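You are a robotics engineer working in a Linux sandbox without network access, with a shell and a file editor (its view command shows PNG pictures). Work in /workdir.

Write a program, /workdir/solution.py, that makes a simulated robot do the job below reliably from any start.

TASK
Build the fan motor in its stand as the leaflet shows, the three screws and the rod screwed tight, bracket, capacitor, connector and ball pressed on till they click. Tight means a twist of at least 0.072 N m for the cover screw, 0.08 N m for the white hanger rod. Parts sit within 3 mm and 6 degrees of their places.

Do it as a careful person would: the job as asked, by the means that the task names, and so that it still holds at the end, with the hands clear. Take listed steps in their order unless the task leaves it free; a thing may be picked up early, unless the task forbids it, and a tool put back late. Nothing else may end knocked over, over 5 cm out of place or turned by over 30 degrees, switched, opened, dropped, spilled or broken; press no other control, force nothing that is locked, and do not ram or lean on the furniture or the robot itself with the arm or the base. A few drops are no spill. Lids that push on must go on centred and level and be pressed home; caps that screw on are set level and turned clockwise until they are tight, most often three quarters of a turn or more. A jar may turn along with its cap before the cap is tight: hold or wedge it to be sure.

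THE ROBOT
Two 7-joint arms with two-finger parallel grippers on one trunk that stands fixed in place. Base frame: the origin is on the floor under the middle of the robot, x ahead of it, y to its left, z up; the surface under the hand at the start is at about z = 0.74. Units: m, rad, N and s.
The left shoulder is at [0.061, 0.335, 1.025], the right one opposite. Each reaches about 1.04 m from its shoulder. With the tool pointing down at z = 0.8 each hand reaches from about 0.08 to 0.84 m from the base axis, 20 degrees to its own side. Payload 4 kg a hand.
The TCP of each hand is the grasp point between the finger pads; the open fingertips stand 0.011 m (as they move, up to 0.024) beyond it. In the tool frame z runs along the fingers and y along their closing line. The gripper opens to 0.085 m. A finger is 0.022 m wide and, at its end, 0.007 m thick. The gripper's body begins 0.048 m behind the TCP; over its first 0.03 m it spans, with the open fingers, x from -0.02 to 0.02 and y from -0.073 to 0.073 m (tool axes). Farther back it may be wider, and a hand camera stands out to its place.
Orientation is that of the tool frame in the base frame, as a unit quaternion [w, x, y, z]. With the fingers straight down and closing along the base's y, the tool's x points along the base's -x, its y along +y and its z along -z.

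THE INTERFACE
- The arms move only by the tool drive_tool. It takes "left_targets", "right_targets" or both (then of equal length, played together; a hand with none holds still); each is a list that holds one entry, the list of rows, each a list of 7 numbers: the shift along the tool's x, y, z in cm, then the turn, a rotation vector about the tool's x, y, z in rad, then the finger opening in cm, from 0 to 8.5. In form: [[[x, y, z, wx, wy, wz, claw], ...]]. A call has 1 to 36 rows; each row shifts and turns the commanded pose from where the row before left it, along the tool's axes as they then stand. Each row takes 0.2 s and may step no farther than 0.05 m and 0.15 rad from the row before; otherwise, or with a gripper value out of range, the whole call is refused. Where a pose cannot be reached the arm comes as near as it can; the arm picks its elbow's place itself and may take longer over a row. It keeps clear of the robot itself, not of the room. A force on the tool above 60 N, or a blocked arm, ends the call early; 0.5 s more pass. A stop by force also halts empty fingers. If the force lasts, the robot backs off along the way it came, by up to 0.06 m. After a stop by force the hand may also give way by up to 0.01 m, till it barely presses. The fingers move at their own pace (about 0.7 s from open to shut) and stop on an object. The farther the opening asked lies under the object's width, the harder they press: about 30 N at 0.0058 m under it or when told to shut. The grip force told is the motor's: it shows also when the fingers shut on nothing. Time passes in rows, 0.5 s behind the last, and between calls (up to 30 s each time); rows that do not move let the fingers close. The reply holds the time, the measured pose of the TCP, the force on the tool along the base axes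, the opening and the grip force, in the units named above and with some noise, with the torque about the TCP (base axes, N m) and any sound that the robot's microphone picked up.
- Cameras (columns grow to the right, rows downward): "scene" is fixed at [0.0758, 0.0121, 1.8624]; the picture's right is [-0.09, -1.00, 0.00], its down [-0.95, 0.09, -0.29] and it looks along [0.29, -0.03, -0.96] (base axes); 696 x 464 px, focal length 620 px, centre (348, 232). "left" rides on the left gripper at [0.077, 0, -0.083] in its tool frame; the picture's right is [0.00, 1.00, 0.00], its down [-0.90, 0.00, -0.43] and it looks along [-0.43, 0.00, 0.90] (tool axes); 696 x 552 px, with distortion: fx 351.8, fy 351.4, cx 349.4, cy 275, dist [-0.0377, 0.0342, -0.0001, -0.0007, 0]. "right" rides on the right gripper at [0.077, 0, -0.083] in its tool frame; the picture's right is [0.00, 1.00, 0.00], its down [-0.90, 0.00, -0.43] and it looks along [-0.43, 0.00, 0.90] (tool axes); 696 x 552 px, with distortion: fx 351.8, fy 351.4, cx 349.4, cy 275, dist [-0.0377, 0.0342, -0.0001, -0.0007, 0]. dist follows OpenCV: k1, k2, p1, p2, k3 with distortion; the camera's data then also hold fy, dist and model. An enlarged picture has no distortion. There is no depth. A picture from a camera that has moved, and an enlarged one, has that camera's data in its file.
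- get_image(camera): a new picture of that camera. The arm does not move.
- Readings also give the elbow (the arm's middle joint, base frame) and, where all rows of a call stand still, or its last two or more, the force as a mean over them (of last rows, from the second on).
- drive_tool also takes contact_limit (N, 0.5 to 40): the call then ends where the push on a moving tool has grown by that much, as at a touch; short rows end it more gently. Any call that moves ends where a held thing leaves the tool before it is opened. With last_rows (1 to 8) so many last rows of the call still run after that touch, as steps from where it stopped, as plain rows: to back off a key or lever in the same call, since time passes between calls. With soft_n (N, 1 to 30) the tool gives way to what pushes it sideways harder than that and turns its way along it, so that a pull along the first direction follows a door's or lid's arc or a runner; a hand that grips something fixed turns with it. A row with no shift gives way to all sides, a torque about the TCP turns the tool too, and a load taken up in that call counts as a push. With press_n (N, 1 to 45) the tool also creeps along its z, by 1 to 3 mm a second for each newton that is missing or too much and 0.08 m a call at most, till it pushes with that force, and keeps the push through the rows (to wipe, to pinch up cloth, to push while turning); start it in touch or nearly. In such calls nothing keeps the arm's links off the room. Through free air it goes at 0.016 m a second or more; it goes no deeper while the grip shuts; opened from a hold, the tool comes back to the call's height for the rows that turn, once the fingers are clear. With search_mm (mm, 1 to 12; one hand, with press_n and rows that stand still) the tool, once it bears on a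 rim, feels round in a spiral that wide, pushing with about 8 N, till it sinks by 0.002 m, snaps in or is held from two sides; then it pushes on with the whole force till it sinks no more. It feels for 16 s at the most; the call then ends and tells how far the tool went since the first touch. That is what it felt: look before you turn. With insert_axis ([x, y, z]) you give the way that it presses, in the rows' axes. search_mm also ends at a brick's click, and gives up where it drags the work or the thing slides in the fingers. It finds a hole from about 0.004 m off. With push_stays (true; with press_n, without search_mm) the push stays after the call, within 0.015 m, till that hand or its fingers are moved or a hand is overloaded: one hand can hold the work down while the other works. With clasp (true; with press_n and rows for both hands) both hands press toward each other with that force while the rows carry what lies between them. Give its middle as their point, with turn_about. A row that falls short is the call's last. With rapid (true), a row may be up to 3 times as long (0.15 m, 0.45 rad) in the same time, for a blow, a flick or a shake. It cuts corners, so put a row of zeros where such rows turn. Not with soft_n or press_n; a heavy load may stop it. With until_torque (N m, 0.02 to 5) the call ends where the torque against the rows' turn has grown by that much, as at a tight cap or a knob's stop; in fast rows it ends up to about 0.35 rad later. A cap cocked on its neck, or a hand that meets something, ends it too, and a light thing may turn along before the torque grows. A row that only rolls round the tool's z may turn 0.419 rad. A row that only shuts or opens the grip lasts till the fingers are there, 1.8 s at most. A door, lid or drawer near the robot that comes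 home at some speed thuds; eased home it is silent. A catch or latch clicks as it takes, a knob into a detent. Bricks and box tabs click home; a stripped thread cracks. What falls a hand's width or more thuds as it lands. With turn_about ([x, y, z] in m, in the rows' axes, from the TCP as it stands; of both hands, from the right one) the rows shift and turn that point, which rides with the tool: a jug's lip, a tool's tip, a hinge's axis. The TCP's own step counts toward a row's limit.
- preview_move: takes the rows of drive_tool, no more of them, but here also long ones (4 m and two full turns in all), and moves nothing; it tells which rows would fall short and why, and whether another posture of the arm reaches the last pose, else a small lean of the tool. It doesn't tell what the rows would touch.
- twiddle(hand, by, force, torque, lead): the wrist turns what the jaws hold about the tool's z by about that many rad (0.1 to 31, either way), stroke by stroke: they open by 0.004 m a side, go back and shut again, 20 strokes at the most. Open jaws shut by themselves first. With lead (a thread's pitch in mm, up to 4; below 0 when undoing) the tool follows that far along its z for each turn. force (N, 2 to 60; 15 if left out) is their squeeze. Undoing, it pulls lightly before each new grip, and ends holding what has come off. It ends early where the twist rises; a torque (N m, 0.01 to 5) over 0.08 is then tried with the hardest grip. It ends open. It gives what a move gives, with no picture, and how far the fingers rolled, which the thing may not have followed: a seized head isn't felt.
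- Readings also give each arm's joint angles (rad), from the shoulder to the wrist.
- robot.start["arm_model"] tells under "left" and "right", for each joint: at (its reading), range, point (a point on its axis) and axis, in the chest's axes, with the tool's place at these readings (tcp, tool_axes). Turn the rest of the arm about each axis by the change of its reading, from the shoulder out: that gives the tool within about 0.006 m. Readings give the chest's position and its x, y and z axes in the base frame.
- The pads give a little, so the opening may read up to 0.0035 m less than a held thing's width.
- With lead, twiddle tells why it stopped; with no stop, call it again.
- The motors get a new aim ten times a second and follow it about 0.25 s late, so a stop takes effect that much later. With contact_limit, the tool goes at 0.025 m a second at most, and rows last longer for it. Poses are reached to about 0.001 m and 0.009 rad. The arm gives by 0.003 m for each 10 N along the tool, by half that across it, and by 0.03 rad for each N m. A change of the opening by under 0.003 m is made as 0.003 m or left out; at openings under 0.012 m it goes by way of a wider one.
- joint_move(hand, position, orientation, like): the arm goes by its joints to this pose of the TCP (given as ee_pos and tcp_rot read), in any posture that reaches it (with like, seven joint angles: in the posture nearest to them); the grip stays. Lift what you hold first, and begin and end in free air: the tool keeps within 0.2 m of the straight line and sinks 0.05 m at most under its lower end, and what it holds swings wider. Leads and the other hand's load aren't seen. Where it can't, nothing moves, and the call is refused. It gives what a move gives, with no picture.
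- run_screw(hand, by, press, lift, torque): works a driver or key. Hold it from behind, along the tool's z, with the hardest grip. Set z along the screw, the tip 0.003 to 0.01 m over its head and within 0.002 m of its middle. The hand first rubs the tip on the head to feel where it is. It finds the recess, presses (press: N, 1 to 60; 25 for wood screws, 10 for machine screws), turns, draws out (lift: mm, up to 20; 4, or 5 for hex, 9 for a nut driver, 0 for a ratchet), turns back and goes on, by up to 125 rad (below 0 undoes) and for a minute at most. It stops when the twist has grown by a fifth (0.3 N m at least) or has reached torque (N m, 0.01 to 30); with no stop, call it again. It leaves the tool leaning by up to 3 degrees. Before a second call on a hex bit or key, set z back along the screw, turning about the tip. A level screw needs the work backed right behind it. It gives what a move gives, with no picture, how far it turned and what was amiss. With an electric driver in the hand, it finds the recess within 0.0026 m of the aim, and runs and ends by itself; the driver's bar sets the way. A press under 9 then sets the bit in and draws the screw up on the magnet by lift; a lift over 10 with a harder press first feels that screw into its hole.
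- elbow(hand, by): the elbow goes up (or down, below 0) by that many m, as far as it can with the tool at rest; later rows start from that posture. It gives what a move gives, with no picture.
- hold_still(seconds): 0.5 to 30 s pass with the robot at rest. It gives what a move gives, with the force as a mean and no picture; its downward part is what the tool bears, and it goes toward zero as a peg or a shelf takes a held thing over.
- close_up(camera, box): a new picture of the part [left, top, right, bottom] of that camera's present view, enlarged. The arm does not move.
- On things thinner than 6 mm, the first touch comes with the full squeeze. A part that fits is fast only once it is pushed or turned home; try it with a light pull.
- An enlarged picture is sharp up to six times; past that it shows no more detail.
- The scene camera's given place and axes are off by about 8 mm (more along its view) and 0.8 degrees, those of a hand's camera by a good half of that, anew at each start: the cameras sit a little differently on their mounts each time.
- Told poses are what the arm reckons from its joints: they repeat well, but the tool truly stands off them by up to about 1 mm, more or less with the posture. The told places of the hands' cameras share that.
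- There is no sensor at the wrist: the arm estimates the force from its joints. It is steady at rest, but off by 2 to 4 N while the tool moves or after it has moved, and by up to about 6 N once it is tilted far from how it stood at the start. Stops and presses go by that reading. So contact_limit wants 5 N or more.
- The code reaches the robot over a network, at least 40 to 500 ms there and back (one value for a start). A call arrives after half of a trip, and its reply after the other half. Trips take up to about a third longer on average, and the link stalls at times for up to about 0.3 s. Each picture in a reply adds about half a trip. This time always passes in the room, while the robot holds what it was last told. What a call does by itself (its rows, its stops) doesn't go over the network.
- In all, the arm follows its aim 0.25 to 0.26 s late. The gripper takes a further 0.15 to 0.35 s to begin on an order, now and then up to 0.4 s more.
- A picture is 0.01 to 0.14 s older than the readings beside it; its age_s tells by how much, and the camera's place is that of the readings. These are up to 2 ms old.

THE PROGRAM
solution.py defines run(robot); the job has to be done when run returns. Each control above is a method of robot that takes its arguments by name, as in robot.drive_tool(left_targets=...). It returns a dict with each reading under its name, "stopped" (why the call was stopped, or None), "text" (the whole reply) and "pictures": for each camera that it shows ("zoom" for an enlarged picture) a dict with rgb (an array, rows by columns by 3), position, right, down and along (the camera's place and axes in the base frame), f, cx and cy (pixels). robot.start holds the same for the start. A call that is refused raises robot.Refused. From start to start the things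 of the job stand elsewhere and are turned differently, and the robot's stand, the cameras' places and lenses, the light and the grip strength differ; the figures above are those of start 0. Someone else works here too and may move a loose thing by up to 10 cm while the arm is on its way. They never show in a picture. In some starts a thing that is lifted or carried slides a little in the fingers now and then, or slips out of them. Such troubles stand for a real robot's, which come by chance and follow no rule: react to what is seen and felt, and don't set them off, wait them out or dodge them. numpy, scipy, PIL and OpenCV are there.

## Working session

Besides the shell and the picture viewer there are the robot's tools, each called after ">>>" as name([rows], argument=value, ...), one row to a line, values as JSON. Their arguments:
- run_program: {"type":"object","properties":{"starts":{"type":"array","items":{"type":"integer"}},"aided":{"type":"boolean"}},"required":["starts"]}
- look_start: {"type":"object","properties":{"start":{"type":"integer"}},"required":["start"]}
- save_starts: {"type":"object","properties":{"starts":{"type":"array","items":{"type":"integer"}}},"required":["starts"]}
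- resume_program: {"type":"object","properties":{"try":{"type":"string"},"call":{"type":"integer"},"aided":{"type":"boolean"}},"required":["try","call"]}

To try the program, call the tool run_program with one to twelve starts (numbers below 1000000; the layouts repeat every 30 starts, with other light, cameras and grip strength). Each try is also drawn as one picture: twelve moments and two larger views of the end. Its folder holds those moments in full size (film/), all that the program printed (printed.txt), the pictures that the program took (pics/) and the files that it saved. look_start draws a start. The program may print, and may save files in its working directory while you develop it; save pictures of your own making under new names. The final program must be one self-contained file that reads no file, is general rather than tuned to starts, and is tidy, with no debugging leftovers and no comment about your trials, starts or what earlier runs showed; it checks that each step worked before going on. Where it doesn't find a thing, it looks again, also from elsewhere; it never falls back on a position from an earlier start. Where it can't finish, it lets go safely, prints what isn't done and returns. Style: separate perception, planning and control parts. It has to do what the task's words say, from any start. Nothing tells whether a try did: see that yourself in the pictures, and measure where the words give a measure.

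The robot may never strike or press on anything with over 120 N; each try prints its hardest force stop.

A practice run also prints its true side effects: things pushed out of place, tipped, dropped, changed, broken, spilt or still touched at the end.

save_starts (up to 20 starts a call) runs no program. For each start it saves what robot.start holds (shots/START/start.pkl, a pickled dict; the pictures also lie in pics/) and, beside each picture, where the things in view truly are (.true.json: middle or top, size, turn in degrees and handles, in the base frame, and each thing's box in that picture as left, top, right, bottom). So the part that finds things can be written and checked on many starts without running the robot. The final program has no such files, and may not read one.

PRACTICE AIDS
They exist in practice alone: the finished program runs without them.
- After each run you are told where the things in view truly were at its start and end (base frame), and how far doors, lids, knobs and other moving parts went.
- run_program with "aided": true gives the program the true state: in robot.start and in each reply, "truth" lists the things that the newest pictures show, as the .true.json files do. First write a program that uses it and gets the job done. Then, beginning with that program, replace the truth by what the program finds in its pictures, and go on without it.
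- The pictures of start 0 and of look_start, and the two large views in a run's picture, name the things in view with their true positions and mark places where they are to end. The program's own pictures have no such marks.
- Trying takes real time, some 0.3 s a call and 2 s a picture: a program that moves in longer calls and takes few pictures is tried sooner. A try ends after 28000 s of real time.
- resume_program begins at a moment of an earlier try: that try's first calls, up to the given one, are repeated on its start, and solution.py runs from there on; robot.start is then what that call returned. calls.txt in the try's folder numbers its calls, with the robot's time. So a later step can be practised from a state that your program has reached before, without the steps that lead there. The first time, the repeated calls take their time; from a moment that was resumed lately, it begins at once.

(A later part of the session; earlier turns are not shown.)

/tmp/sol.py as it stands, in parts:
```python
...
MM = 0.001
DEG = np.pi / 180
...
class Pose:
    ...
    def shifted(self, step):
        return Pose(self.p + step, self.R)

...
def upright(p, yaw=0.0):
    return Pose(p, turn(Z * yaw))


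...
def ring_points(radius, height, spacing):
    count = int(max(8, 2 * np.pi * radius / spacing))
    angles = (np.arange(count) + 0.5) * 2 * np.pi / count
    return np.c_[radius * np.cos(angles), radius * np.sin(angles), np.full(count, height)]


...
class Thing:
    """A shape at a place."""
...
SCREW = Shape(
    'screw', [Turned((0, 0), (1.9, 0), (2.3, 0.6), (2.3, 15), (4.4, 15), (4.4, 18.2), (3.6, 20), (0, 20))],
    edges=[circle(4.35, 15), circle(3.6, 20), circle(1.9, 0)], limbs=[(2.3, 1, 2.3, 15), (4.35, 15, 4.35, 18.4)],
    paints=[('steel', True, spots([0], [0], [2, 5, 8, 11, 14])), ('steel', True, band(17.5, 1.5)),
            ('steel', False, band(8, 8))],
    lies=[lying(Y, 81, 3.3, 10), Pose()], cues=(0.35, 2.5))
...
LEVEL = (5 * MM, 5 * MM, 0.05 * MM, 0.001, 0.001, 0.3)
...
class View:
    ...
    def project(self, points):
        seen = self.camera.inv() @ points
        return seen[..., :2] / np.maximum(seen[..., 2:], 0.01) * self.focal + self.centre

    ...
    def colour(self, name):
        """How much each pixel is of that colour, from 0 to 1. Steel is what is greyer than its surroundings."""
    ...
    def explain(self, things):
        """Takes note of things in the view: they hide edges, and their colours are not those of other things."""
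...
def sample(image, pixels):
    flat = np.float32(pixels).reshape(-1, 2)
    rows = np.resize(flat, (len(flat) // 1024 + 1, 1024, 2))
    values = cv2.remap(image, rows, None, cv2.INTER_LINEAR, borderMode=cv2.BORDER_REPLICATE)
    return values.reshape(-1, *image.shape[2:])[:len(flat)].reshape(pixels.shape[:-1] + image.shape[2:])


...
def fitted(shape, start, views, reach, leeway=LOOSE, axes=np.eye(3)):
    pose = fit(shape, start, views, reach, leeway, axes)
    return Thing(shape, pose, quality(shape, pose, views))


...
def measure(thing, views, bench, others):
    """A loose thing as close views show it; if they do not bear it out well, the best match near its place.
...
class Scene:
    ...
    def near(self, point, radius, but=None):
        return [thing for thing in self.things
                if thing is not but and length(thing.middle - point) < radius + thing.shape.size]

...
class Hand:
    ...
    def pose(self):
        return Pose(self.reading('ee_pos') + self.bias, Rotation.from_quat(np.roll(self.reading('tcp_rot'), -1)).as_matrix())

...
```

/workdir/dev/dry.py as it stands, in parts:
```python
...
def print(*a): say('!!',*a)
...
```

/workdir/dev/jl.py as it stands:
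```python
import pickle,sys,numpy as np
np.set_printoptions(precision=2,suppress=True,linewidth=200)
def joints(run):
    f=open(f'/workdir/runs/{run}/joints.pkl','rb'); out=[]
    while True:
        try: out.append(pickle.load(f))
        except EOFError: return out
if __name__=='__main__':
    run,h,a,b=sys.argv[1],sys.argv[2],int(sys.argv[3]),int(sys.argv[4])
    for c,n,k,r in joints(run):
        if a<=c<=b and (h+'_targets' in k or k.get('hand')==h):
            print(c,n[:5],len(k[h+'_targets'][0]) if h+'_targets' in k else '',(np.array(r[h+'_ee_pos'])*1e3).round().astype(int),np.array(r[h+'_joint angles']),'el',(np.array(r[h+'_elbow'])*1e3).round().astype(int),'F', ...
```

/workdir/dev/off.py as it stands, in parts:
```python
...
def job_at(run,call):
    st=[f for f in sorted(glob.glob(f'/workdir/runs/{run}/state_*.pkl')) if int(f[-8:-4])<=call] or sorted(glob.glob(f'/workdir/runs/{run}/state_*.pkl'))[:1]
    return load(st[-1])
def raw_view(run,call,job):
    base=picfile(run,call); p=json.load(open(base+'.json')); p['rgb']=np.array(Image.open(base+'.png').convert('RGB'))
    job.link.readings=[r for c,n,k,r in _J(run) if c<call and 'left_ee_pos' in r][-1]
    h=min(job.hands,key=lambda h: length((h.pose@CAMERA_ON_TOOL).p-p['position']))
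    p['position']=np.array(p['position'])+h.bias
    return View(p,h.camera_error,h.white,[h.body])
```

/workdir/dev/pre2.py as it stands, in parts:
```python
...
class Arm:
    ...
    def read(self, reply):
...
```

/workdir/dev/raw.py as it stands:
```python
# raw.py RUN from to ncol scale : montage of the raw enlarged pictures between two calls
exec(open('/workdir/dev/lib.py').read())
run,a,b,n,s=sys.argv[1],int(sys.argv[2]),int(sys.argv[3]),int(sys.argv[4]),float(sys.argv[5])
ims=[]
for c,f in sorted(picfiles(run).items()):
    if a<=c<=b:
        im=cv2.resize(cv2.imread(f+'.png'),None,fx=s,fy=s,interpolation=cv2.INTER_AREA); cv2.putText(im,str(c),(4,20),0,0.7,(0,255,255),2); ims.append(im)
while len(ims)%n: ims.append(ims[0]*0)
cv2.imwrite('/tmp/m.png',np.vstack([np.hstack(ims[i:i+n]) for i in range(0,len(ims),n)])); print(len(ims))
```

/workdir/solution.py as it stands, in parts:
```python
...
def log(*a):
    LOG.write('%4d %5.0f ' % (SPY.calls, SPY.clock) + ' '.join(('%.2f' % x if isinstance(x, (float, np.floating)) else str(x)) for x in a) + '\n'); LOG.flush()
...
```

```bash
cd /workdir; W=170 dev/lg 038_start107 555 645 "xxxx"; grep -c . runs/038_start107/log.txt; tail -3 runs/038_start107/log.txt | cut -c1-250
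```

```text
 559 1171 recognised 0 of 0 
 559 1171 examined right screw q 0.57 (577.6 -0.7 743.9) tilt 81.0 yaw 155.4 moved (13.7 8.4 0.0) truth d(0.6 -0.7 0.9) t81 y97.0
 559 1171 grasp shift left in footing (-2.0 3.5 24.7) lean 0 tilt 0 roll -52 open 34.10
 567 1188 recognised 0 of 0 
 567 1188 examined left screw q 0.55 (578.4 -1.7 751.9) tilt 81.0 yaw 155.0 moved (0.8 -1.0 8.0) truth d(1.4 -1.7 8.9) t81 y97.0
 567 1188 grasp shift left in footing (-2.0 3.5 24.7) lean 0 tilt 0 roll -52 open 34.10
 571 1194 hover (0.4 1.0 0) edge 0.12
 571 1194 PRINT screw 3: the screw has moved 
 579 1210 recognised 0 of 0 
 579 1210 examined right screw q 0.55 (577.7 -0.6 743.9) tilt 81.0 yaw 155.6 moved (-0.7 1.1 -8.0) truth d(0.7 -0.6 0.9) t81 y97.0
 579 1210 no grasp
 585 1221 sank right left 7.80 at (570.1 -5.2 772.8)
 587 1226 pushed 5 (V([-2. , -2.2, 0. ]), V([-23.4, -26. , 0. ])) (548.0 -29.1 771.9)
 588 1227 MISSED aim right (548.0 -29.1 806.9) (-2.0 -2.1 -4.2) [ 0.4 0.9 -0.2 1.3 0.2 0.9 0.7]
 589 1228 dragged (566.0 -13.6 743.9)
 595 1233 recognised 0 of 0 
 595 1233 examined right screw q 0.72 (574.1 -7.6 743.9) tilt 81.0 yaw 149.1 moved (8.1 6.0 0.0) truth d(1.1 -0.6 0.9) t81 y57.0
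 595 1233 grasp shift right in footing (0.0 0.0 24.7) lean 0 tilt 0 roll 57 open 34.10
 600 1239 hover (-0.7 1.1 0) edge 0.29
 601 1242 sank right left 0.80 at (574.1 -7.7 763.1)
 603 1246 PRINT screw 3: the screw has slipped from the fingers 
 612 1259 recognised 1 of 1 screw 0.70 564,-9;
 618 1266 recognised 0 of 0 
 618 1266 examined right screw q 0.70 (564.3 -9.7 743.9) tilt 81.0 yaw -122.5 moved (-0.3 0.0 0.0) truth d(0.3 -0.7 0.9) t81 y-41.0
 618 1266 grasp shift right in footing (0 0.0 24.7) lean 0 tilt 0 roll 70 open 32.10
 622 1274 hover (0.1 -0.1 0.0) edge 0.30
 623 1278 sank right left 1.20 at (563.7 -9.3 763.5)
 625 1281 picked opening 8.70 in hand (6.3 7.0 23.0) grip 31.70
 630 1292 sank right left 11.10 at (629.6 -213.7 772.4)
 632 1295 laid down (629.2 -213.2 751.0) tilt 80.9 yaw 90.0
 639 1302 recognised 0 of 0 
 639 1302 examined right screw q 0.59 (630.2 -213.4 751.9) tilt 81.0 yaw 132.5 moved (1.1 -0.3 0.9) truth d(0.2 0.6 0.9) t81 y-139.0
 639 1302 grasp pass right in footing (-13.0 0.0 24.6) lean 0 tilt 0 roll 122 open 19.00
 645 1313 hover (-0.8 -1.0 0.0) edge 0.43
364
1055  2240   MISSED aim right (614.9 108.3 1004.8) (-1.3 -1.1 -10.4) [ 0.8  0.8  0.   0.8  0.2  1.2 -0.7]
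1062  2250 inspect ball miss (0.6 0.0 -0.0) [0.88, 0.74] free (0.0 -0.2 -0.6) tilt 0.5 [0.88, 0.78] yaw -0.1 truth d(0.6 -0.3 0.6) t0 y66.0
1064  2256 end cpu 125
```

```bash
cd /workdir; python3 dev/raw.py 038_start107 556 622 4 0.55
```

```text
16
```

View /tmp/m.png

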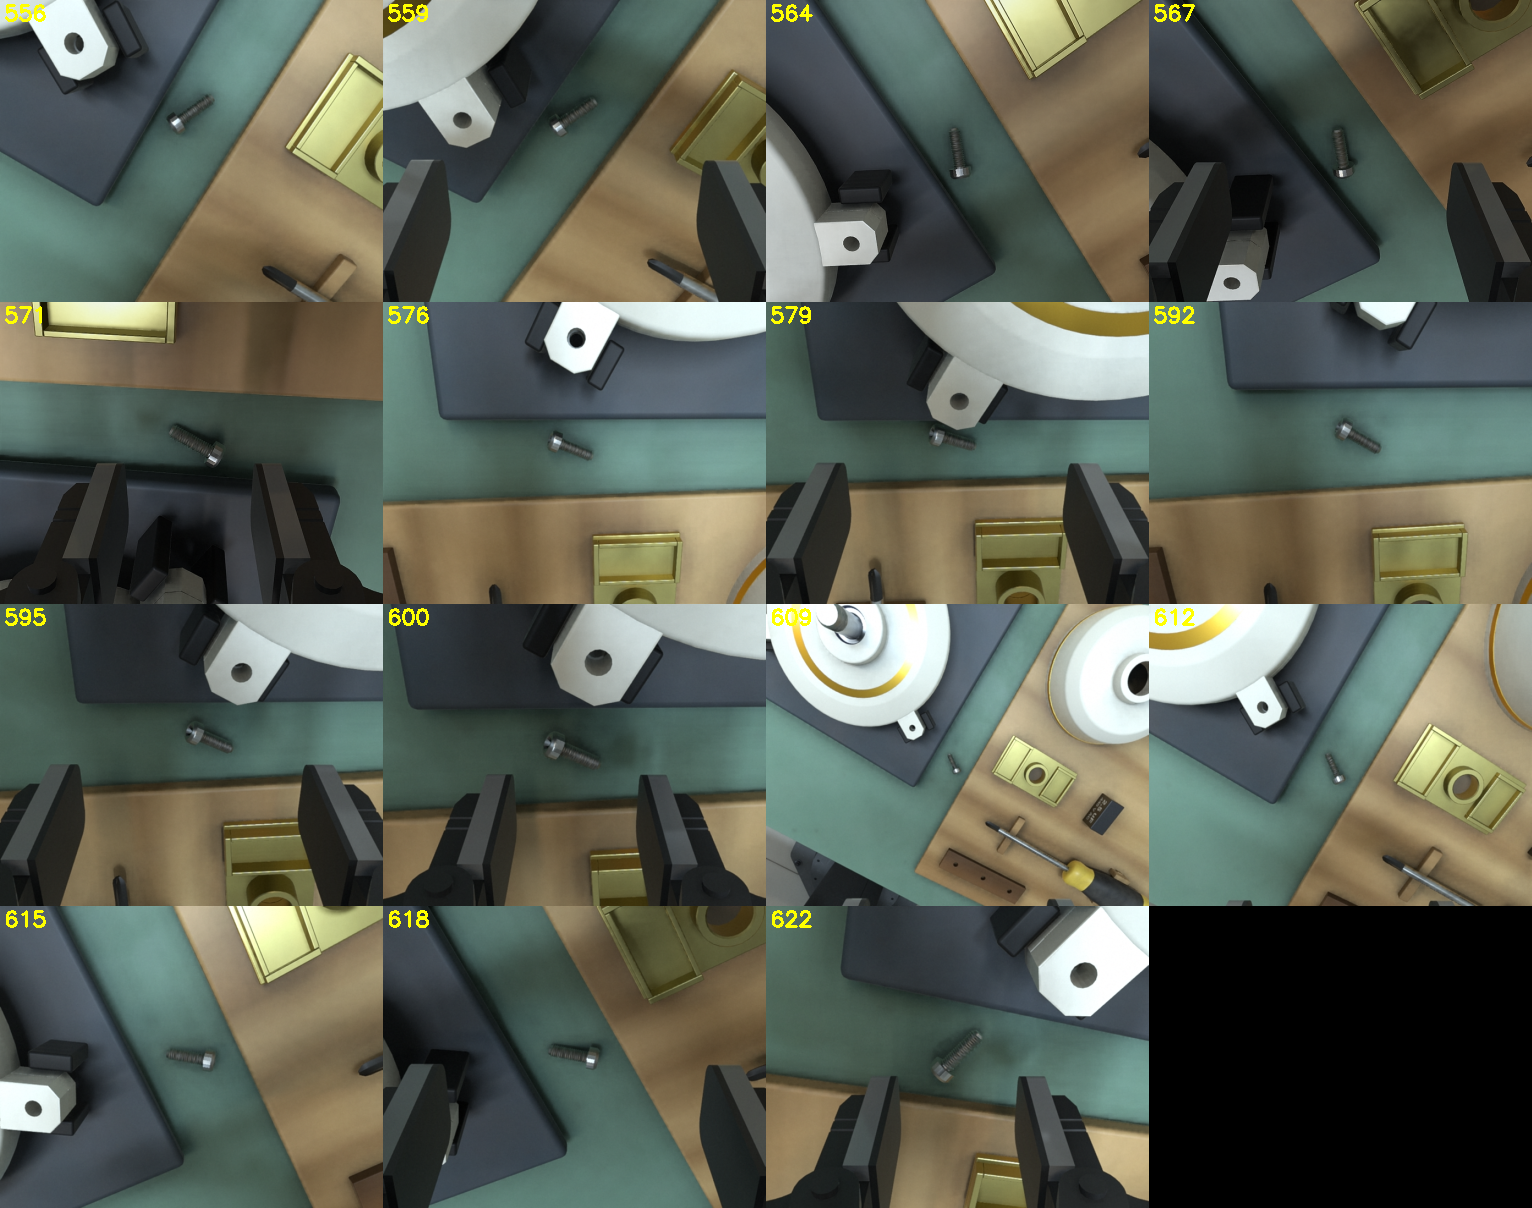

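```bash
cd /workdir; cat > /tmp/t10.py <<'EOF'
exec(open('/workdir/dev/off.py').read())
run='038_start107'; job=job_at(run,560); sc=job.scene; sc.loose=[t for t in sc.loose if t.shape is not SCREW]
t=Thing(SCREW,upright([.5776,-.0007,sc.bench],155.4*DEG)@SCREW.lies[0])
for cs in ((556,559),(564,567),(576,579)):
    vs=[raw_view(run,c,job) for c in cs]
    for v in vs: v.explain(sc.near(t.middle,.1))
    v=vs[0]; around=t.middle*[1,1,0]+ring_points(SCREW.size+3*MM,sc.bench,2*MM); px=v.project(around)
    L=np.log((v.rgb+8)/np.float32(v.white)); s=sample(L,px); m=np.median(L[::4,::4,1])
    print(cs,v.white,'bare',sample(v.colour('green'),px).mean().round(2),'r/g',np.median(s[:,0]-s[:,1]),'b/g',np.median(s[:,2]-s[:,1]),'br',np.median(s[:,1])-m,'unexpl',sample(v.unexplained,px).mean())
    for fl in (0,8*MM):
        sight=(t.middle-v.camera.p)/(t.middle-v.camera.p)[2]; r=fitted(SCREW,t.pose.shifted(sight*fl),vs,2*MM,LEVEL); print('   ',fl,r.quality,r.middle*1e3)
    r=measure(t,vs,sc.bench,sc.things); print('  measure',r.quality,r.middle*1e3)
EOF
python3 /tmp/t10.py; grep -n "calib" runs/038_start107/log.txt | cut -c1-200
```

```text
(556, 559) [0.96 1.   0.98] bare 0.76 r/g -0.21778584 b/g -0.023476839 br -0.034661293 unexpl 0.7619047619047619
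    0 0.5736187468237796 [577.6   -0.69 743.9 ]
    0.008 0.35143327535761537 [578.8   -0.56 751.9 ]
  measure 0.5736187468237796 [577.6   -0.69 743.9 ]
(564, 567) [0.99 1.   0.98] bare 0.76 r/g -0.2312932 b/g -0.029721975 br -0.021839619 unexpl 0.7619047619047619
    0 0.4200916746659229 [576.61  -0.82 743.9 ]
    0.008 0.5504647672451362 [578.37  -1.67 751.9 ]
  measure 0.5504647672451334 [578.37  -1.67 751.9 ]
(576, 579) [0.96 1.   0.98] bare 0.69 r/g -0.20177436 b/g -0.037305355 br -0.07642746 unexpl 0.6904761904761905
    0 0.5447252688320097 [577.72  -0.58 743.89]
    0.008 0.4296957295795226 [577.16   1.01 751.9 ]
  measure 0.5447252688320097 [577.72  -0.58 743.89]
4:  30    78 calibrated left (2.0 1.9 2.1) (-10.5 2.7 3.3) motor (619.0 107.0 781.6) tilt 0.0 yaw -0.1 bias (0.0 0.0 0.0) miss 0.16 n 4 white [ 98.8 100.   97.6]
7:  53   124 calibrated right (-0.7 3.0 0.3) (5.4 2.8 -2.1) motor (619.0 107.0 781.6) tilt 0.0 yaw -0.1 bias (0.1 0.0 -0.5) miss 0.22 n 4 white [ 95.5 100.   97.8]
```

```bash
cd /workdir; wc -l src/*.py; ls dev; cat dev/mk.sh; cat src/d_perception.py
```

```text
   123 src/a_math.py
   212 src/b_solids.py
   176 src/c_parts.py
   510 src/d_perception.py
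   659 src/e_planning.py
   198 src/f_control.py
   720 src/g_job.py
  2598 total
ana0.py
arm1.py
arm2.py
base0.py
cal.pkl
cal0.py
cal1.py
cal2.py
cal3.py
calL.pkl
calR.pkl
close.py
col.py
dry.py
ev.py
exset.py
geo.py
harness.py
jl.py
kin.py
lg
lib.py
m.py
mech.py
mk.sh
off.py
ov.py
pre2.py
prof.py
prof2.py
rad.py
raw.py
rect.py
resurvey.py
scenes
scr.py
show.py
stand.py
sub.py
surv.py
t_collect.py
x_twid.py
x_twist.py
#!/bin/bash
# usage: mk.sh ['python options']
cd /workdir; cat src/*.py > /tmp/sol.py; python3 - "$1" <<'P'
import sys
open('/workdir/solution.py','w').write(open('/tmp/sol.py').read()+open('/workdir/dev/harness.py').read().replace('#OPTIONS',sys.argv[1]))
P
python3 -m pyflakes solution.py 2>/dev/null | head; python3 -c "import ast;ast.parse(open('/workdir/solution.py').read())"


# ======================================================================================
# Perception
# ======================================================================================

# Spans of log(red / green), log(blue / green) and log brightness against the picture's median.
COLOURS = {
    'light': ((-0.4, 0.4), (-0.4, 0.4), (0.05, 9)),
    'pale': ((-0.13, 0.08), (-0.14, 0.2), (-0.15, 9)),
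    'grey': ((-0.13, 0.14), (-0.25, 0.2), (-0.7, 9)),
    'black': ((-0.13, 0.09), (-0.1, 0.22), (-9, -0.25)),
    'blue': ((-9, -0.1), (0.3, 9), (-9, 9)),
    'brass': ((0.0, 0.38), (-9, -0.48), (-9, 9)),
    'lime': ((-0.13, 0.1), (-0.6, 0.15), (-0.5, 9)),
    'copper': ((0.33, 9), (-9, 0), (-9, 9)),
    'brown': ((0.12, 0.45), (-0.4, 0), (-9, -0.26)),
    'green': ((-0.4, -0.13), (-0.2, 0.1), (-0.7, 0.7)),
}
COLOUR_BLUR = 0.03, 0.05, 0.1
LEAST_QUALITY, FAIR_QUALITY, GOOD_QUALITY = 0.3, 0.5, 0.65

# How far a thing may be expected to be off, along and about x, y and z.
LOOSE = (5 * MM, 5 * MM, 5 * MM, 0.3, 0.3, 0.3)
LEVEL = (5 * MM, 5 * MM, 0.05 * MM, 0.001, 0.001, 0.3)
BUILT_IN = (MM, MM, 0.01 * MM, 0.0005, 0.0005, 0.02)
HELD = (MM, MM, 0.01 * MM, 0.0005, 0.0005, 0.0005)
SPOTTED = (3 * MM, 3 * MM, 3 * MM, 0.05, 0.05, 0.05)


class View:
    """An enlarged picture with the place of its camera."""

    def __init__(self, picture, camera_error=Pose(), white=np.ones(3), hands=()):
        axes = np.array([picture['right'], picture['down'], picture['along']]).T
        self.told = Pose(picture['position'], orthonormal(axes))
        self.camera = self.told @ camera_error
        self.focal, self.centre = picture['f'], np.array([picture['cx'], picture['cy']]) - 0.5
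        self.rgb = cv2.GaussianBlur(picture['rgb'].astype(np.float32), (0, 0), 0.9)
        self.size = np.array(self.rgb.shape[1::-1])
        self.white, self.hands = white, hands
        self.explain([])

    def project(self, points):
        seen = self.camera.inv() @ points
        return seen[..., :2] / np.maximum(seen[..., 2:], 0.01) * self.focal + self.centre

    def inside(self, pixels):
        u, v = pixels[..., 0], pixels[..., 1]
        return (u > 2) & (v > 2) & (u < self.size[0] - 3) & (v < self.size[1] - 3)

    def pixel_size(self, point):
        return (self.camera.inv() @ point)[2] / self.focal

    def ground(self, pixels, height):
        rays = np.c_[(pixels - self.centre) / self.focal, np.ones(len(pixels))] @ self.camera.R.T
        return self.camera.p + rays * (height - self.camera.p[2]) / np.minimum(rays[:, 2:], -0.3)

    def colour(self, name):
        """How much each pixel is of that colour, from 0 to 1. Steel is what is greyer than its surroundings."""
        if name not in self.maps:
            red, green, blue = cv2.split(np.log((self.rgb + 8) / np.float32(self.white)))
            if name == 'steel':
                chroma = np.hypot(red - green, blue - green)
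                around = cv2.medianBlur(np.uint8(np.minimum(chroma, 1) * 255), 71) / np.float32(255)
                share = np.clip(0.5 + (0.65 * around - chroma) / 0.06, 0, 1)
            else:
                values = red - green, blue - green, green - np.median(green[::4, ::4])
                share = np.prod([np.clip(0.5 + np.minimum(value - low, high - value) / (2 * blur), 0, 1)
                                 for value, (low, high), blur in zip(values, COLOURS[name], COLOUR_BLUR)], 0)
            self.maps[name] = share * self.unexplained
        return self.maps[name]

    def explain(self, things):
        """Takes note of things in the view: they hide edges, and their colours are not those of other things."""
        self.blinds = [thing for thing in [*things, *self.hands] if self.inside(self.project(thing.skin)).any()]
        self.maps, self.unexplained = {}, np.ones(self.rgb.shape[:2], np.uint8)
        for thing in self.blinds:
            if thing.shape is not STRIP and thing not in self.hands:
                pixels, radius = self.project(thing.skin), int(3.5 * MM * self.focal / length(thing.middle - self.camera.p))
                for pixel in pixels[self.inside(pixels)].astype(int).tolist():
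                    cv2.circle(self.unexplained, pixel, radius, 0, -1)

    def grain(self, blur):
        """The direction of the edges near each pixel, as the cosine and sine of twice its angle."""
        blur = round(max(blur, 0.8), 1)
        if blur not in self.maps:
            light = np.log(self.rgb + 30)
            dx, dy = cv2.Sobel(light, -1, 1, 0, scale=1 / 8), cv2.Sobel(light, -1, 0, 1, scale=1 / 8)
            xx, yy, xy = (cv2.GaussianBlur(product.sum(2), (0, 0), blur) for product in (dx * dx, dy * dy, dx * dy))
            self.maps[blur] = np.dstack([xx - yy, 2 * xy]) / (xx + yy + 0.025 ** 2)[..., None]
        return self.maps[blur]

    def project_shifted(self, points, shifts):
        seen = np.float32(self.camera.inv() @ points) + np.float32(shifts @ self.camera.R)[:, None]
        return seen[..., :2] * (np.float32(self.focal) / np.maximum(seen[..., 2:], 0.01)) + np.float32(self.centre)

    def paint_score(self, shape, pose, shifts=np.zeros((1, 3))):
        """How well the colours agree with a thing at each of the shifts, from 0 to 1."""
        scores = []
        for name, shows, points in shape.coat(pose):
            pixels = self.project_shifted(pose @ points, shifts)
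            share = sample(self.colour(name), pixels)
            scores.append(((share if shows else 1 - share) * self.inside(pixels)).mean(1))
        return np.prod(scores, axis=0) ** (2 / max(len(scores), 2))

    def edge_score(self, shape, pose, shifts=np.zeros((1, 3)), slack=0.0):
        """The share of a thing's edges that the picture bears out, at each of the shifts."""
        points, directions = self.outline(shape, pose)
        if len(points) < 8:
            return np.zeros(len(shifts))
        du, dv = unit(self.project(points + directions * 0.1 * MM) - self.project(points)).T
        pixels = self.project_shifted(points, shifts)
        grain = sample(self.grain(slack / self.pixel_size(pose.p)), pixels)
        agreement = grain[..., 0] * (dv * dv - du * du) - grain[..., 1] * 2 * du * dv
        return (np.maximum(agreement, 0) ** 2 * self.inside(pixels)).mean(1)

    def outline(self, shape, pose):
        """Points and directions of the edges that this view can show of a thing."""
        edges = shape.outline(pose.inv() @ self.camera.p)
        points, directions = pose @ edges[:, :3], edges[:, 3:] @ pose.R.T
        clear = np.ones(len(points), bool)
        for blind in self.blinds:
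            clear &= ~blind.hides(points, self.camera.p)
        return points[clear], directions[clear]

    def edge_offsets(self, points, directions, reach):
        """How far from each point, across its edge, the picture shows an edge."""
        across = unit(np.cross(directions, points - self.camera.p))
        pixel = self.pixel_size(points.mean(0))
        reach = max(reach / pixel, 2)
        steps = np.arange(-int(reach) - 2, int(reach) + 3)
        pixels = self.project(points[:, None] + across[:, None] * steps[:, None] * pixel)
        profile = sample(self.rgb, pixels)
        slope = length(profile[:, 2:] - profile[:, :-2]) / (profile.mean((1, 2))[:, None] + 30)
        before, here, after = slope[:, :-2], slope[:, 1:-1], slope[:, 2:]
        merit = ((here >= before) & (here > after)) * here * np.exp(-(steps[2:-2] / reach) ** 2)
        best = np.arange(len(points)), merit.argmax(1)
        fine = 0.5 * (before[best] - after[best]) / np.minimum(before[best] - 2 * here[best] + after[best], -1e-6)
        weight = np.clip(merit[best] / 0.1 - 0.3, 0, 1) * self.inside(pixels).all(1)
        return (steps[2:-2][best[1]] + np.clip(fine, -1, 1)) * pixel, across, weight


def sample(image, pixels):
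    flat = np.float32(pixels).reshape(-1, 2)
    rows = np.resize(flat, (len(flat) // 1024 + 1, 1024, 2))
    values = cv2.remap(image, rows, None, cv2.INTER_LINEAR, borderMode=cv2.BORDER_REPLICATE)
    return values.reshape(-1, *image.shape[2:])[:len(flat)].reshape(pixels.shape[:-1] + image.shape[2:])


def fit(shape, pose, views, reach=2 * MM, leeway=LOOSE, axes=np.eye(3)):
    """Moves a thing till its edges lie on those in the views. The leeway says how far it may be
    expected to shift along and to turn about the axes."""
    start, stiffness = pose, (0.3 * MM / np.array(leeway)) ** 2
    for reach in np.geomspace(reach, 0.3 * MM, 7):
        middle = pose @ shape.middle
        rows, offsets, weights = [np.zeros((0, 6))], [[]], [[]]
        for view in views:
            points, directions = view.outline(shape, pose)
            if len(points):
                offset, across, weight = view.edge_offsets(points, directions, reach)
                rows.append(np.c_[across @ axes, np.cross(points - middle, across) @ axes])
                offsets.append(offset)
                weights.append(weight)
        rows, offsets, weights = np.vstack(rows), np.concatenate(offsets), np.concatenate(weights)
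        back = np.r_[(start @ shape.middle - middle) @ axes, turn_vector(start.R @ pose.R.T) @ axes]
        step = np.zeros(6)
        for _ in range(4):
            trust = weights / (1 + ((offsets - rows @ step) / (reach / 3)) ** 2)
            step = np.linalg.solve(rows.T @ (rows * trust[:, None]) + np.diag(stiffness),
                                   rows.T @ (trust * offsets) + stiffness * back)
        pose = pose.turned(turn(axes @ step[3:]), middle).shifted(axes @ step[:3])
    return pose


def evidence(shape, pose, views):
    return np.mean([view.edge_score(shape, pose)[0] for view in views])


def quality(shape, pose, views):
    """How well the views bear a thing out by its edges and its paints, from 0 to 1."""
    def merit(view):
        shown = len(view.outline(shape, pose)[0]) / max(len(shape.outline(pose.inv() @ view.camera.p)), 1)
        edges, paints = np.r_[view.edge_score(shape, pose), view.paint_score(shape, pose)] ** shape.cues
        return shown ** 0.5 * edges * (0.1 + 0.9 * paints)

    return np.mean([merit(view) for view in views])


def grid(low, high, step):
    x, y = np.meshgrid(*(np.arange(low[k], high[k] + step / 2, step) for k in (0, 1)), indexing='ij')
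    return np.c_[x.ravel(), y.ravel(), np.zeros(x.size)]


def cube(reach):
    return np.array(list(itertools.product(np.linspace(-reach, reach, 13), repeat=3)))


def sightings(view, shape, floor, most, near, lies=None):
    """The likeliest places of a shape that rests at the floor's height, near a point (with how far from it):
    first by colour, then by edges."""
    corners = view.ground(view.size * np.array([[0, 0], [0, 1], [1, 0], [1, 1]]), floor)
    coarse, fine = np.clip(shape.size / 5, 2 * MM, 6 * MM), max(0.7 * MM, shape.size / 50)
    low, high = np.maximum(corners.min(0), near[0] - near[1]), np.minimum(corners.max(0), near[0] + near[1])
    places = grid(low, np.maximum(low, high), coarse) + Z * floor
    pixels, across = view.project(places), int(2.5 * shape.size / view.pixel_size(places.mean(0)))
    nearby = cv2.blur(view.colour(shape.paints[0][0]), (across, across))
    places = places[view.inside(pixels) & (sample(nearby, pixels) > 0.015)]
    nudges = grid(-coarse * np.ones(2), coarse * np.ones(2), fine)
    found = []
    for lie in (lies or shape.lies) if len(places) else ():
        period = 2 * np.pi if Thing(shape, lie).stance == FALLEN else 2 * np.pi / shape.turns if shape.turns else 0
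        count = int(period * shape.size / (2 * coarse)) + 1
        yaws = np.arange(count) * period / count
        scores = np.array([view.paint_score(shape, upright((0, 0, 0), yaw) @ lie, places) for yaw in yaws])
        for _ in range(most):
            best = scores.max(0).argmax()
            place, fitness = places[best], scores[:, best].copy()
            if fitness.max() < 0.25:
                break
            scores[:, length(places - place) < max(0.8 * shape.size, 3 * coarse)] = 0
            steps = int(coarse / fine) + 1 if period else 1
            trials = []
            for yaw in yaws[fitness >= 0.7 * fitness.max()]:
                for offset in ((np.arange(steps) + 0.5) / steps - 0.5) * period / count:
                    pose = upright(place, yaw + offset) @ lie
                    score = view.edge_score(shape, pose, nudges, fine / 2) + 0.3 * view.paint_score(shape, pose, nudges)
                    trials.append((score.max(), pose.shifted(nudges[score.argmax()])))
            found.append(max(trials, key=lambda trial: trial[0])[1])
    return found


def fitted(shape, start, views, reach, leeway=LOOSE, axes=np.eye(3)):
    pose = fit(shape, start, views, reach, leeway, axes)
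    return Thing(shape, pose, quality(shape, pose, views))


def settle(shape, pose, views, bench):
    """Fits a loose thing: level on a board or on the bare bench, or leaning if that explains the views better."""
    pivot, footing = pose @ shape.coat(pose)[0][2].mean(0), Thing(shape, pose).footing
    sight = (pivot - views[0].camera.p) / (pivot - views[0].camera.p)[2]
    flatten = swing(footing.axis, Z)
    level, footing = pose.turned(flatten, pivot), footing.turned(flatten, pivot)
    around = (pose @ shape.middle) * [1, 1, 0] + ring_points(shape.size + 3 * MM, bench, 2 * MM)
    bare = float(sample(views[0].colour('green'), views[0].project(around)).mean())
    floors = [bench + BOARD_HEIGHT] * (bare < 0.9) + [bench] * (bare > 0.2)
    best = finest(fitted(shape, level.shifted(sight * (floor - footing.p[2])), views, 2 * MM, LEVEL) for floor in floors)
    if shape.leans and 0.03 < best.quality < (0.8 if bare > 0.1 else 0.45):
        bearings = np.linspace(0, 2 * np.pi, max(8, int(shape.size / (3 * MM))), endpoint=False)
        starts = [pose] + [level.turned(turn(heading(bearing) * shape.leans), pivot) for bearing in bearings]
        tilted = finest(fitted(shape, start, views, max(2 * MM, shape.size / 20)) for start in starts)
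        if tilted.quality > best.quality + 0.07:
            return tilted
    return best


def measure(thing, views, bench, others):
    """A loose thing as close views show it; if they do not bear it out well, the best match near its place.
    Clear edges bear out any thing but a screw, even where the light falsifies its colour."""
    shape, floor, reach = thing.shape, bench + BOARD_HEIGHT, 20 * MM + thing.shape.size
    seen = [settle(shape, thing.pose, views, bench)]
    if seen[0].quality < 0.75:
        seen += [settle(shape, pose, views, bench) for view in views
                 for pose in sightings(view, shape, floor, 1 + (len(shape.lies) > 1), (thing.middle, reach))]
    believable = plausible if plausible(thing, others) else possible
    best = finest(match for match in seen if believable(match, others))
    if best and shape.leans and 0.2 < best.quality < GOOD_QUALITY:
        askew = fitted(shape, perched(shape, best.pose, views).pose, views, 0.6 * MM)
        best = askew if askew.quality > best.quality + 0.15 else best
    if best and (best.quality > LEAST_QUALITY or (shape is not SCREW and evidence(shape, best.pose, views) > 0.55)):
        return best
    return None


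def finest(things):
    return max(things, key=lambda thing: thing.quality, default=None)


def spot(shape, guess, views, reach, turns=()):
    """Finds a thing in mid-air or on other things. It is within reach of the guess, or of the guess after
    one of the turns."""
    shifts, trials = cube(reach), []
    for vector in [0 * Z, *turns]:
        pose = guess.turned(turn(vector), guess @ shape.middle)
        scores = sum(view.edge_score(shape, pose, shifts, reach / 12) for view in views)
        pose = fit(shape, pose.shifted(shifts[scores.argmax()]), views, reach / 5, SPOTTED)
        trials.append(Thing(shape, pose, evidence(shape, pose, views) - 0.06 * bool(trials)))
    return finest(trials)


def swings(axis):
    """The turns that a thing may have made between the pads."""
    return [axis * angle * DEG for angle in (-24, -12, 12, 24)]


def perched(shape, guess, views):
    """Finds a part that rests on the motor or its stand, maybe askew."""
    return spot(shape, guess, views, 9 * MM, [heading(k * np.pi / 2) * min(0.25, 5 * MM / shape.size) for k in range(4)])


def reconciled(thing, own, side):
    """The two arms disagree a little on where things are. Gives both views, the one from the side shifted so
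    that its line of sight to the thing meets the other's."""
    shifts, across = cube(3 * MM), unit(np.cross(own.camera.p - thing.middle, side.camera.p - thing.middle))
    here, there = (shifts[np.argmax(view.edge_score(thing.shape, thing.pose, shifts, 0.25 * MM) - 15 * length(shifts))]
                   for view in (own, side))
    side = copy.copy(side)
    side.camera = side.camera.shifted(across * np.clip((here - there) @ across, -2 * MM, 2 * MM))
    return [own, side]


def held_pose(thing, tool, views):
    """Where a thing is between the fingers. The first view, the hand's own, tells that best, but not whether the
    thing has slid along the fingers or swung between them. A view from the side does, if it is by more than a little."""
    shape, pose = thing.shape, thing.pose
    seen = spot(shape, pose, reconciled(thing, *views) if len(views) > 1 else views, 3 * MM)
    if seen.quality < GOOD_QUALITY:
        seen = max(seen, spot(shape, pose, views, 7 * MM, swings(tool.R[:, 1])),
                   key=lambda trial: trial.quality + 0.04 * (trial is seen))
    if seen.quality < FAIR_QUALITY:
        drops = np.arange(13 * MM, thing.skin[:, 2].max() - tool.p[2] + finger_length(0), 13 * MM)
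        seen = max([seen, *(spot(shape, pose.shifted(-Z * drop), views, 7 * MM) for drop in drops)],
                   key=lambda trial: trial.quality + 0.1 * (trial is seen))
    if len(views) > 1 and seen.quality > LEAST_QUALITY:
        swung, slid = seen.pose.R @ pose.R.T, (seen.middle - thing.middle) @ tool.R
        if length(turn_vector(swung)) * shape.size > 0.8 * MM:
            pose = pose.turned(swung, thing.middle)
        pose = pose.shifted(tool.R @ (slid * [1, 1, abs(slid[2]) > 1.2 * MM]))
    return fit(shape, pose, views[:1], 1.2 * MM, HELD, tool.R)


def turned_round(thing, views, sweep):
    """Roughly where a part of the motor is that may have turned about its axis by up to the sweep."""
    shifts, step = grid(-2 * MM * np.ones(2), 2 * MM * np.ones(2), 0.5 * MM), 0.8 * MM / thing.shape.size
    trials = []
    for angle in np.arange(-int(sweep / step), int(sweep / step) + 1) * step:
        pose = thing.pose @ upright((0, 0, 0), angle)
        scores = np.mean([view.edge_score(thing.shape, pose, shifts, 0.3 * MM) for view in views], 0)
        scores -= 0.2 * abs(angle) + 5 * length(shifts)
        trials.append((scores.max(), pose.shifted(shifts[scores.argmax()])))
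    return max(trials, key=lambda trial: trial[0])[1]


def screw_head(screw, view):
    """Where a screw in the motor is, seen from above."""
    shifts = grid(-2.5 * MM * np.ones(2), 2.5 * MM * np.ones(2), 0.25 * MM)
    start = screw.shifted(shifts[view.edge_score(SCREW, screw, shifts, 0.15 * MM).argmax()])
    return fit(SCREW, start, [view], 0.5 * MM, BUILT_IN)


def likeness(screw, before, after):
    """How alike two views from one place show the cross in a screw's head: near 1 if it has not turned."""
    top = screw.p + Z * 20 * MM
    disc = np.vstack([ring_points(radius * MM, 0, 0.15 * MM) for radius in np.arange(0.6, 2.5, 0.2)])
    shifts = grid(-0.8 * MM * np.ones(2), 0.8 * MM * np.ones(2), 0.08 * MM)
    old = sample(before.rgb, before.project(top + disc)).mean(-1)
    new = sample(after.rgb, after.project_shifted(top + disc, shifts)).mean(-1)
    return np.max(unit(new - new.mean(1, keepdims=True)) @ unit(old - old.mean()))


def looks_seated(thing, views):
    """Whether the views bear a part out where it is to be, and not better higher up or askew."""
    free = fit(thing.shape, thing.pose, views)
    astray = abs(free.p[2] - thing.pose.p[2]) > 1.8 * MM or free.tilt > 5 * DEG
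    there, elsewhere = (evidence(thing.shape, pose, views) for pose in (thing.pose, free))
    return there > LEAST_QUALITY and not (astray and elsewhere > there + 0.12)


def recognise(views, shapes, motor, known):
    """The things of these shapes that the views show on the bench, beside the known ones. Large things come
    first, so that no part of one is taken for a small thing."""
    found, bench, area = [], motor.p[2] - RIM_HEIGHT, (motor.p + BENCH_MIDDLE, BENCH_HALF)
    for shape in sorted(set(shapes), key=lambda shape: -shape.size):
        count, others, candidates, chosen = shapes.count(shape), [*known, *found], [], []
        for view in views:
            view.explain(others)
        for lie in shape.lies:
            if len(chosen) == count and chosen[-1].quality > GOOD_QUALITY:
                break
            candidates += [settle(shape, pose, [view], bench) for view in views
                           for pose in sightings(view, shape, bench + BOARD_HEIGHT, count + 2, area, [lie])
                           if plausible(Thing(shape, pose), others)]
            chosen = []
            for thing in sorted(candidates, key=lambda thing: -thing.quality):
                if len(chosen) < count and thing.quality > LEAST_QUALITY and plausible(thing, others + chosen):
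                    chosen.append(thing)
        found += chosen
    return found


def find_on_stand(views, shape, motor, known):
    """A thing that has fallen onto the stand or into the motor, in a list; or an empty list."""
    for view in views:
        view.explain([])
    floors = motor.p[2] + np.array([PLATE_HEIGHT - RIM_HEIGHT, -20 * MM, 0, 25 * MM, 55 * MM])
    guesses = [pose for view in views for floor in floors for pose in sightings(view, shape, floor, 2, (motor.p, 0.1))]
    guesses = sorted(guesses, key=lambda pose: -evidence(shape, pose, views))[:8]
    things = [perched(shape, guess, views) for guess in guesses]
    alike, unlike = ([other for other in known if (other.shape is shape) == same] for same in (True, False))
    best = finest(thing for thing in things if plausible(thing, alike) and rests_on(thing, unlike))
    return [best] if best and best.quality > FAIR_QUALITY else []


def rests_on(thing, others):
    """Whether a thing touches the others without sinking into them."""
    gaps = np.min([other.distance(thing.skin) for other in others], axis=0)
    return gaps.min() < 3 * MM and (gaps < -1.5 * MM).mean() < 0.1


def possible(thing, others):
    return not any(clash(thing, other) for other in others)


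def plausible(thing, others):
    """Whether a thing may well be where it seems to be. Many a speck looks like a standing screw, but
    a screw does not land on its tip."""
    if thing.shape is SCREW and thing.stance == UPRIGHT:
        if not any(other.shape is STRIP and other.distance(thing.pose.p) < 5 * MM for other in others):
            return False
    return possible(thing, others)


def clash(a, b):
    """Whether two things would take up the same room."""
    if a.shape is b.shape:
        return length(a.middle - b.middle) < 0.8 * a.shape.size
    if {a.shape, b.shape} == {SCREW, STRIP} or length(a.middle - b.middle) > a.shape.size + b.shape.size:
        return False
    small, large = sorted((a, b), key=lambda thing: thing.shape.size)
    above = small.middle + Z * np.arange(0, 0.06, 3 * MM)[:, None]
    return large.distance(above).min() < 0 or (large.distance(small.skin) < -MM).mean() > 0.15


def right_way_up(thing, view):
    """The capacitor's larger line of print is the one nearer to its top."""
    if thing.shape is not CAPACITOR or thing.stance != FALLEN:
        return thing
    face = spots(np.arange(-13, 13, 0.25), [8], np.linspace(3, 23, 100))
    ink = sample(view.rgb[..., 1], view.project(thing.pose @ face)).reshape(-1, 100).std(0)
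    rows = np.flatnonzero(ink > 0.5 * ink.max())
    if np.diff(rows, append=0).argmax() < len(rows) / 2:
        return thing
    return Thing(CAPACITOR, thing.pose.turned(turn(thing.pose.R[:, 1] * np.pi), thing.middle), thing.quality)


class Ground:
    """The top of the bench and of the boards near a thing: what does not show green is taken for a board."""

    def __init__(self, view, point, bench):
        self.bench, self.low = bench, point[:2] - 50 * MM
        cells = grid(self.low, self.low + 100 * MM, MM) + Z * (bench + BOARD_HEIGHT)
        bare = sample(view.colour('green'), view.project(cells)).reshape(101, 101) > 0.5
        self.gap = np.pad(ndimage.distance_transform_edt(ndimage.median_filter(bare, 3)), 1) * MM

    def distance(self, points):
        gap = self.gap[tuple(np.clip(np.round((points[:, :2] - self.low) / MM).astype(int) + 1, 0, 102).T)]
        above = points[:, 2] - self.bench - BOARD_HEIGHT
        return np.minimum(np.where(gap > 0, np.hypot(gap, np.maximum(above, 0)), above), above + BOARD_HEIGHT)


class Level:
    """Level ground."""

    def __init__(self, height):
        self.height = height

    def distance(self, points):
        return points[:, 2] - self.height


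def find_stand(view, bench, near=(0 * Z, np.inf)):
    """The lower cover, as a camera sees it that may sit some millimetres off its told place."""
    starts = [pose for guess in sightings(view, LOWER_COVER, bench, 2, near) for depth in range(-28, 29, 7)
              for pose in sightings(view, LOWER_COVER, bench + depth * MM, 1, (guess.p, 18 * MM))]
    stand = finest(fitted(LOWER_COVER, start, [view], 3 * MM, LOOSE[:3] + LEVEL[3:]) for start in starts)
    stand = stand and fitted(LOWER_COVER, stand.pose, [view], 1.2 * MM)
    if stand is None or stand.quality < GOOD_QUALITY or stand.pose.tilt > 3.5 * DEG:
        return None
    return first_ear_ahead(stand.pose)


def first_ear_ahead(cover):
    """A cover's pose, with the ear that points away from the robot counted as its first."""
    return cover @ upright((0, 0, 0), wrap(cover.yaw, EAR_ANGLES[1]) - cover.yaw)


def calibrate(sights, rim=None):
    """How a camera sits off its told place, from its views and where the lower cover seems to be in them; where
    that cover is; and how far the views disagree. The height of the rim, if known, settles what they leave open."""
    views, stands = zip(*sights)
    marks = np.array([heading(angle) * EAR_RADIUS for angle in EAR_ANGLES])
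    seen = [(view.camera.inv() @ stand) @ marks for view, stand in zip(views, stands)]

    def unpack(x):
        return Pose(x[:3], turn(x[3:6])), upright([x[6], x[7], rim or x[8]], x[9])

    def misses(x):
        error, cover = unpack(x)
        return np.concatenate([((view.told @ error) @ points - cover @ marks).ravel()
                               for view, points in zip(views, seen)] + [x[:3] * 0.02, x[3:6] * 0.04])

    result = least_squares(misses, np.r_[np.zeros(6), stands[0].p, stands[0].yaw], x_scale=MM)
    return *unpack(result.x), np.abs(result.fun[:-6]).max()


def white_of(sights):
    """The colour that white has in a camera's pictures, from the lower cover's rim where it does not glare."""
    rim = np.vstack([sample(view.rgb, view.project(stand @ band(0, 65.5))) for view, stand in sights])
    rim = np.median(rim[largest(rim) <= max(245, np.percentile(largest(rim), 20))], 0)
    return rim / rim[1]
```

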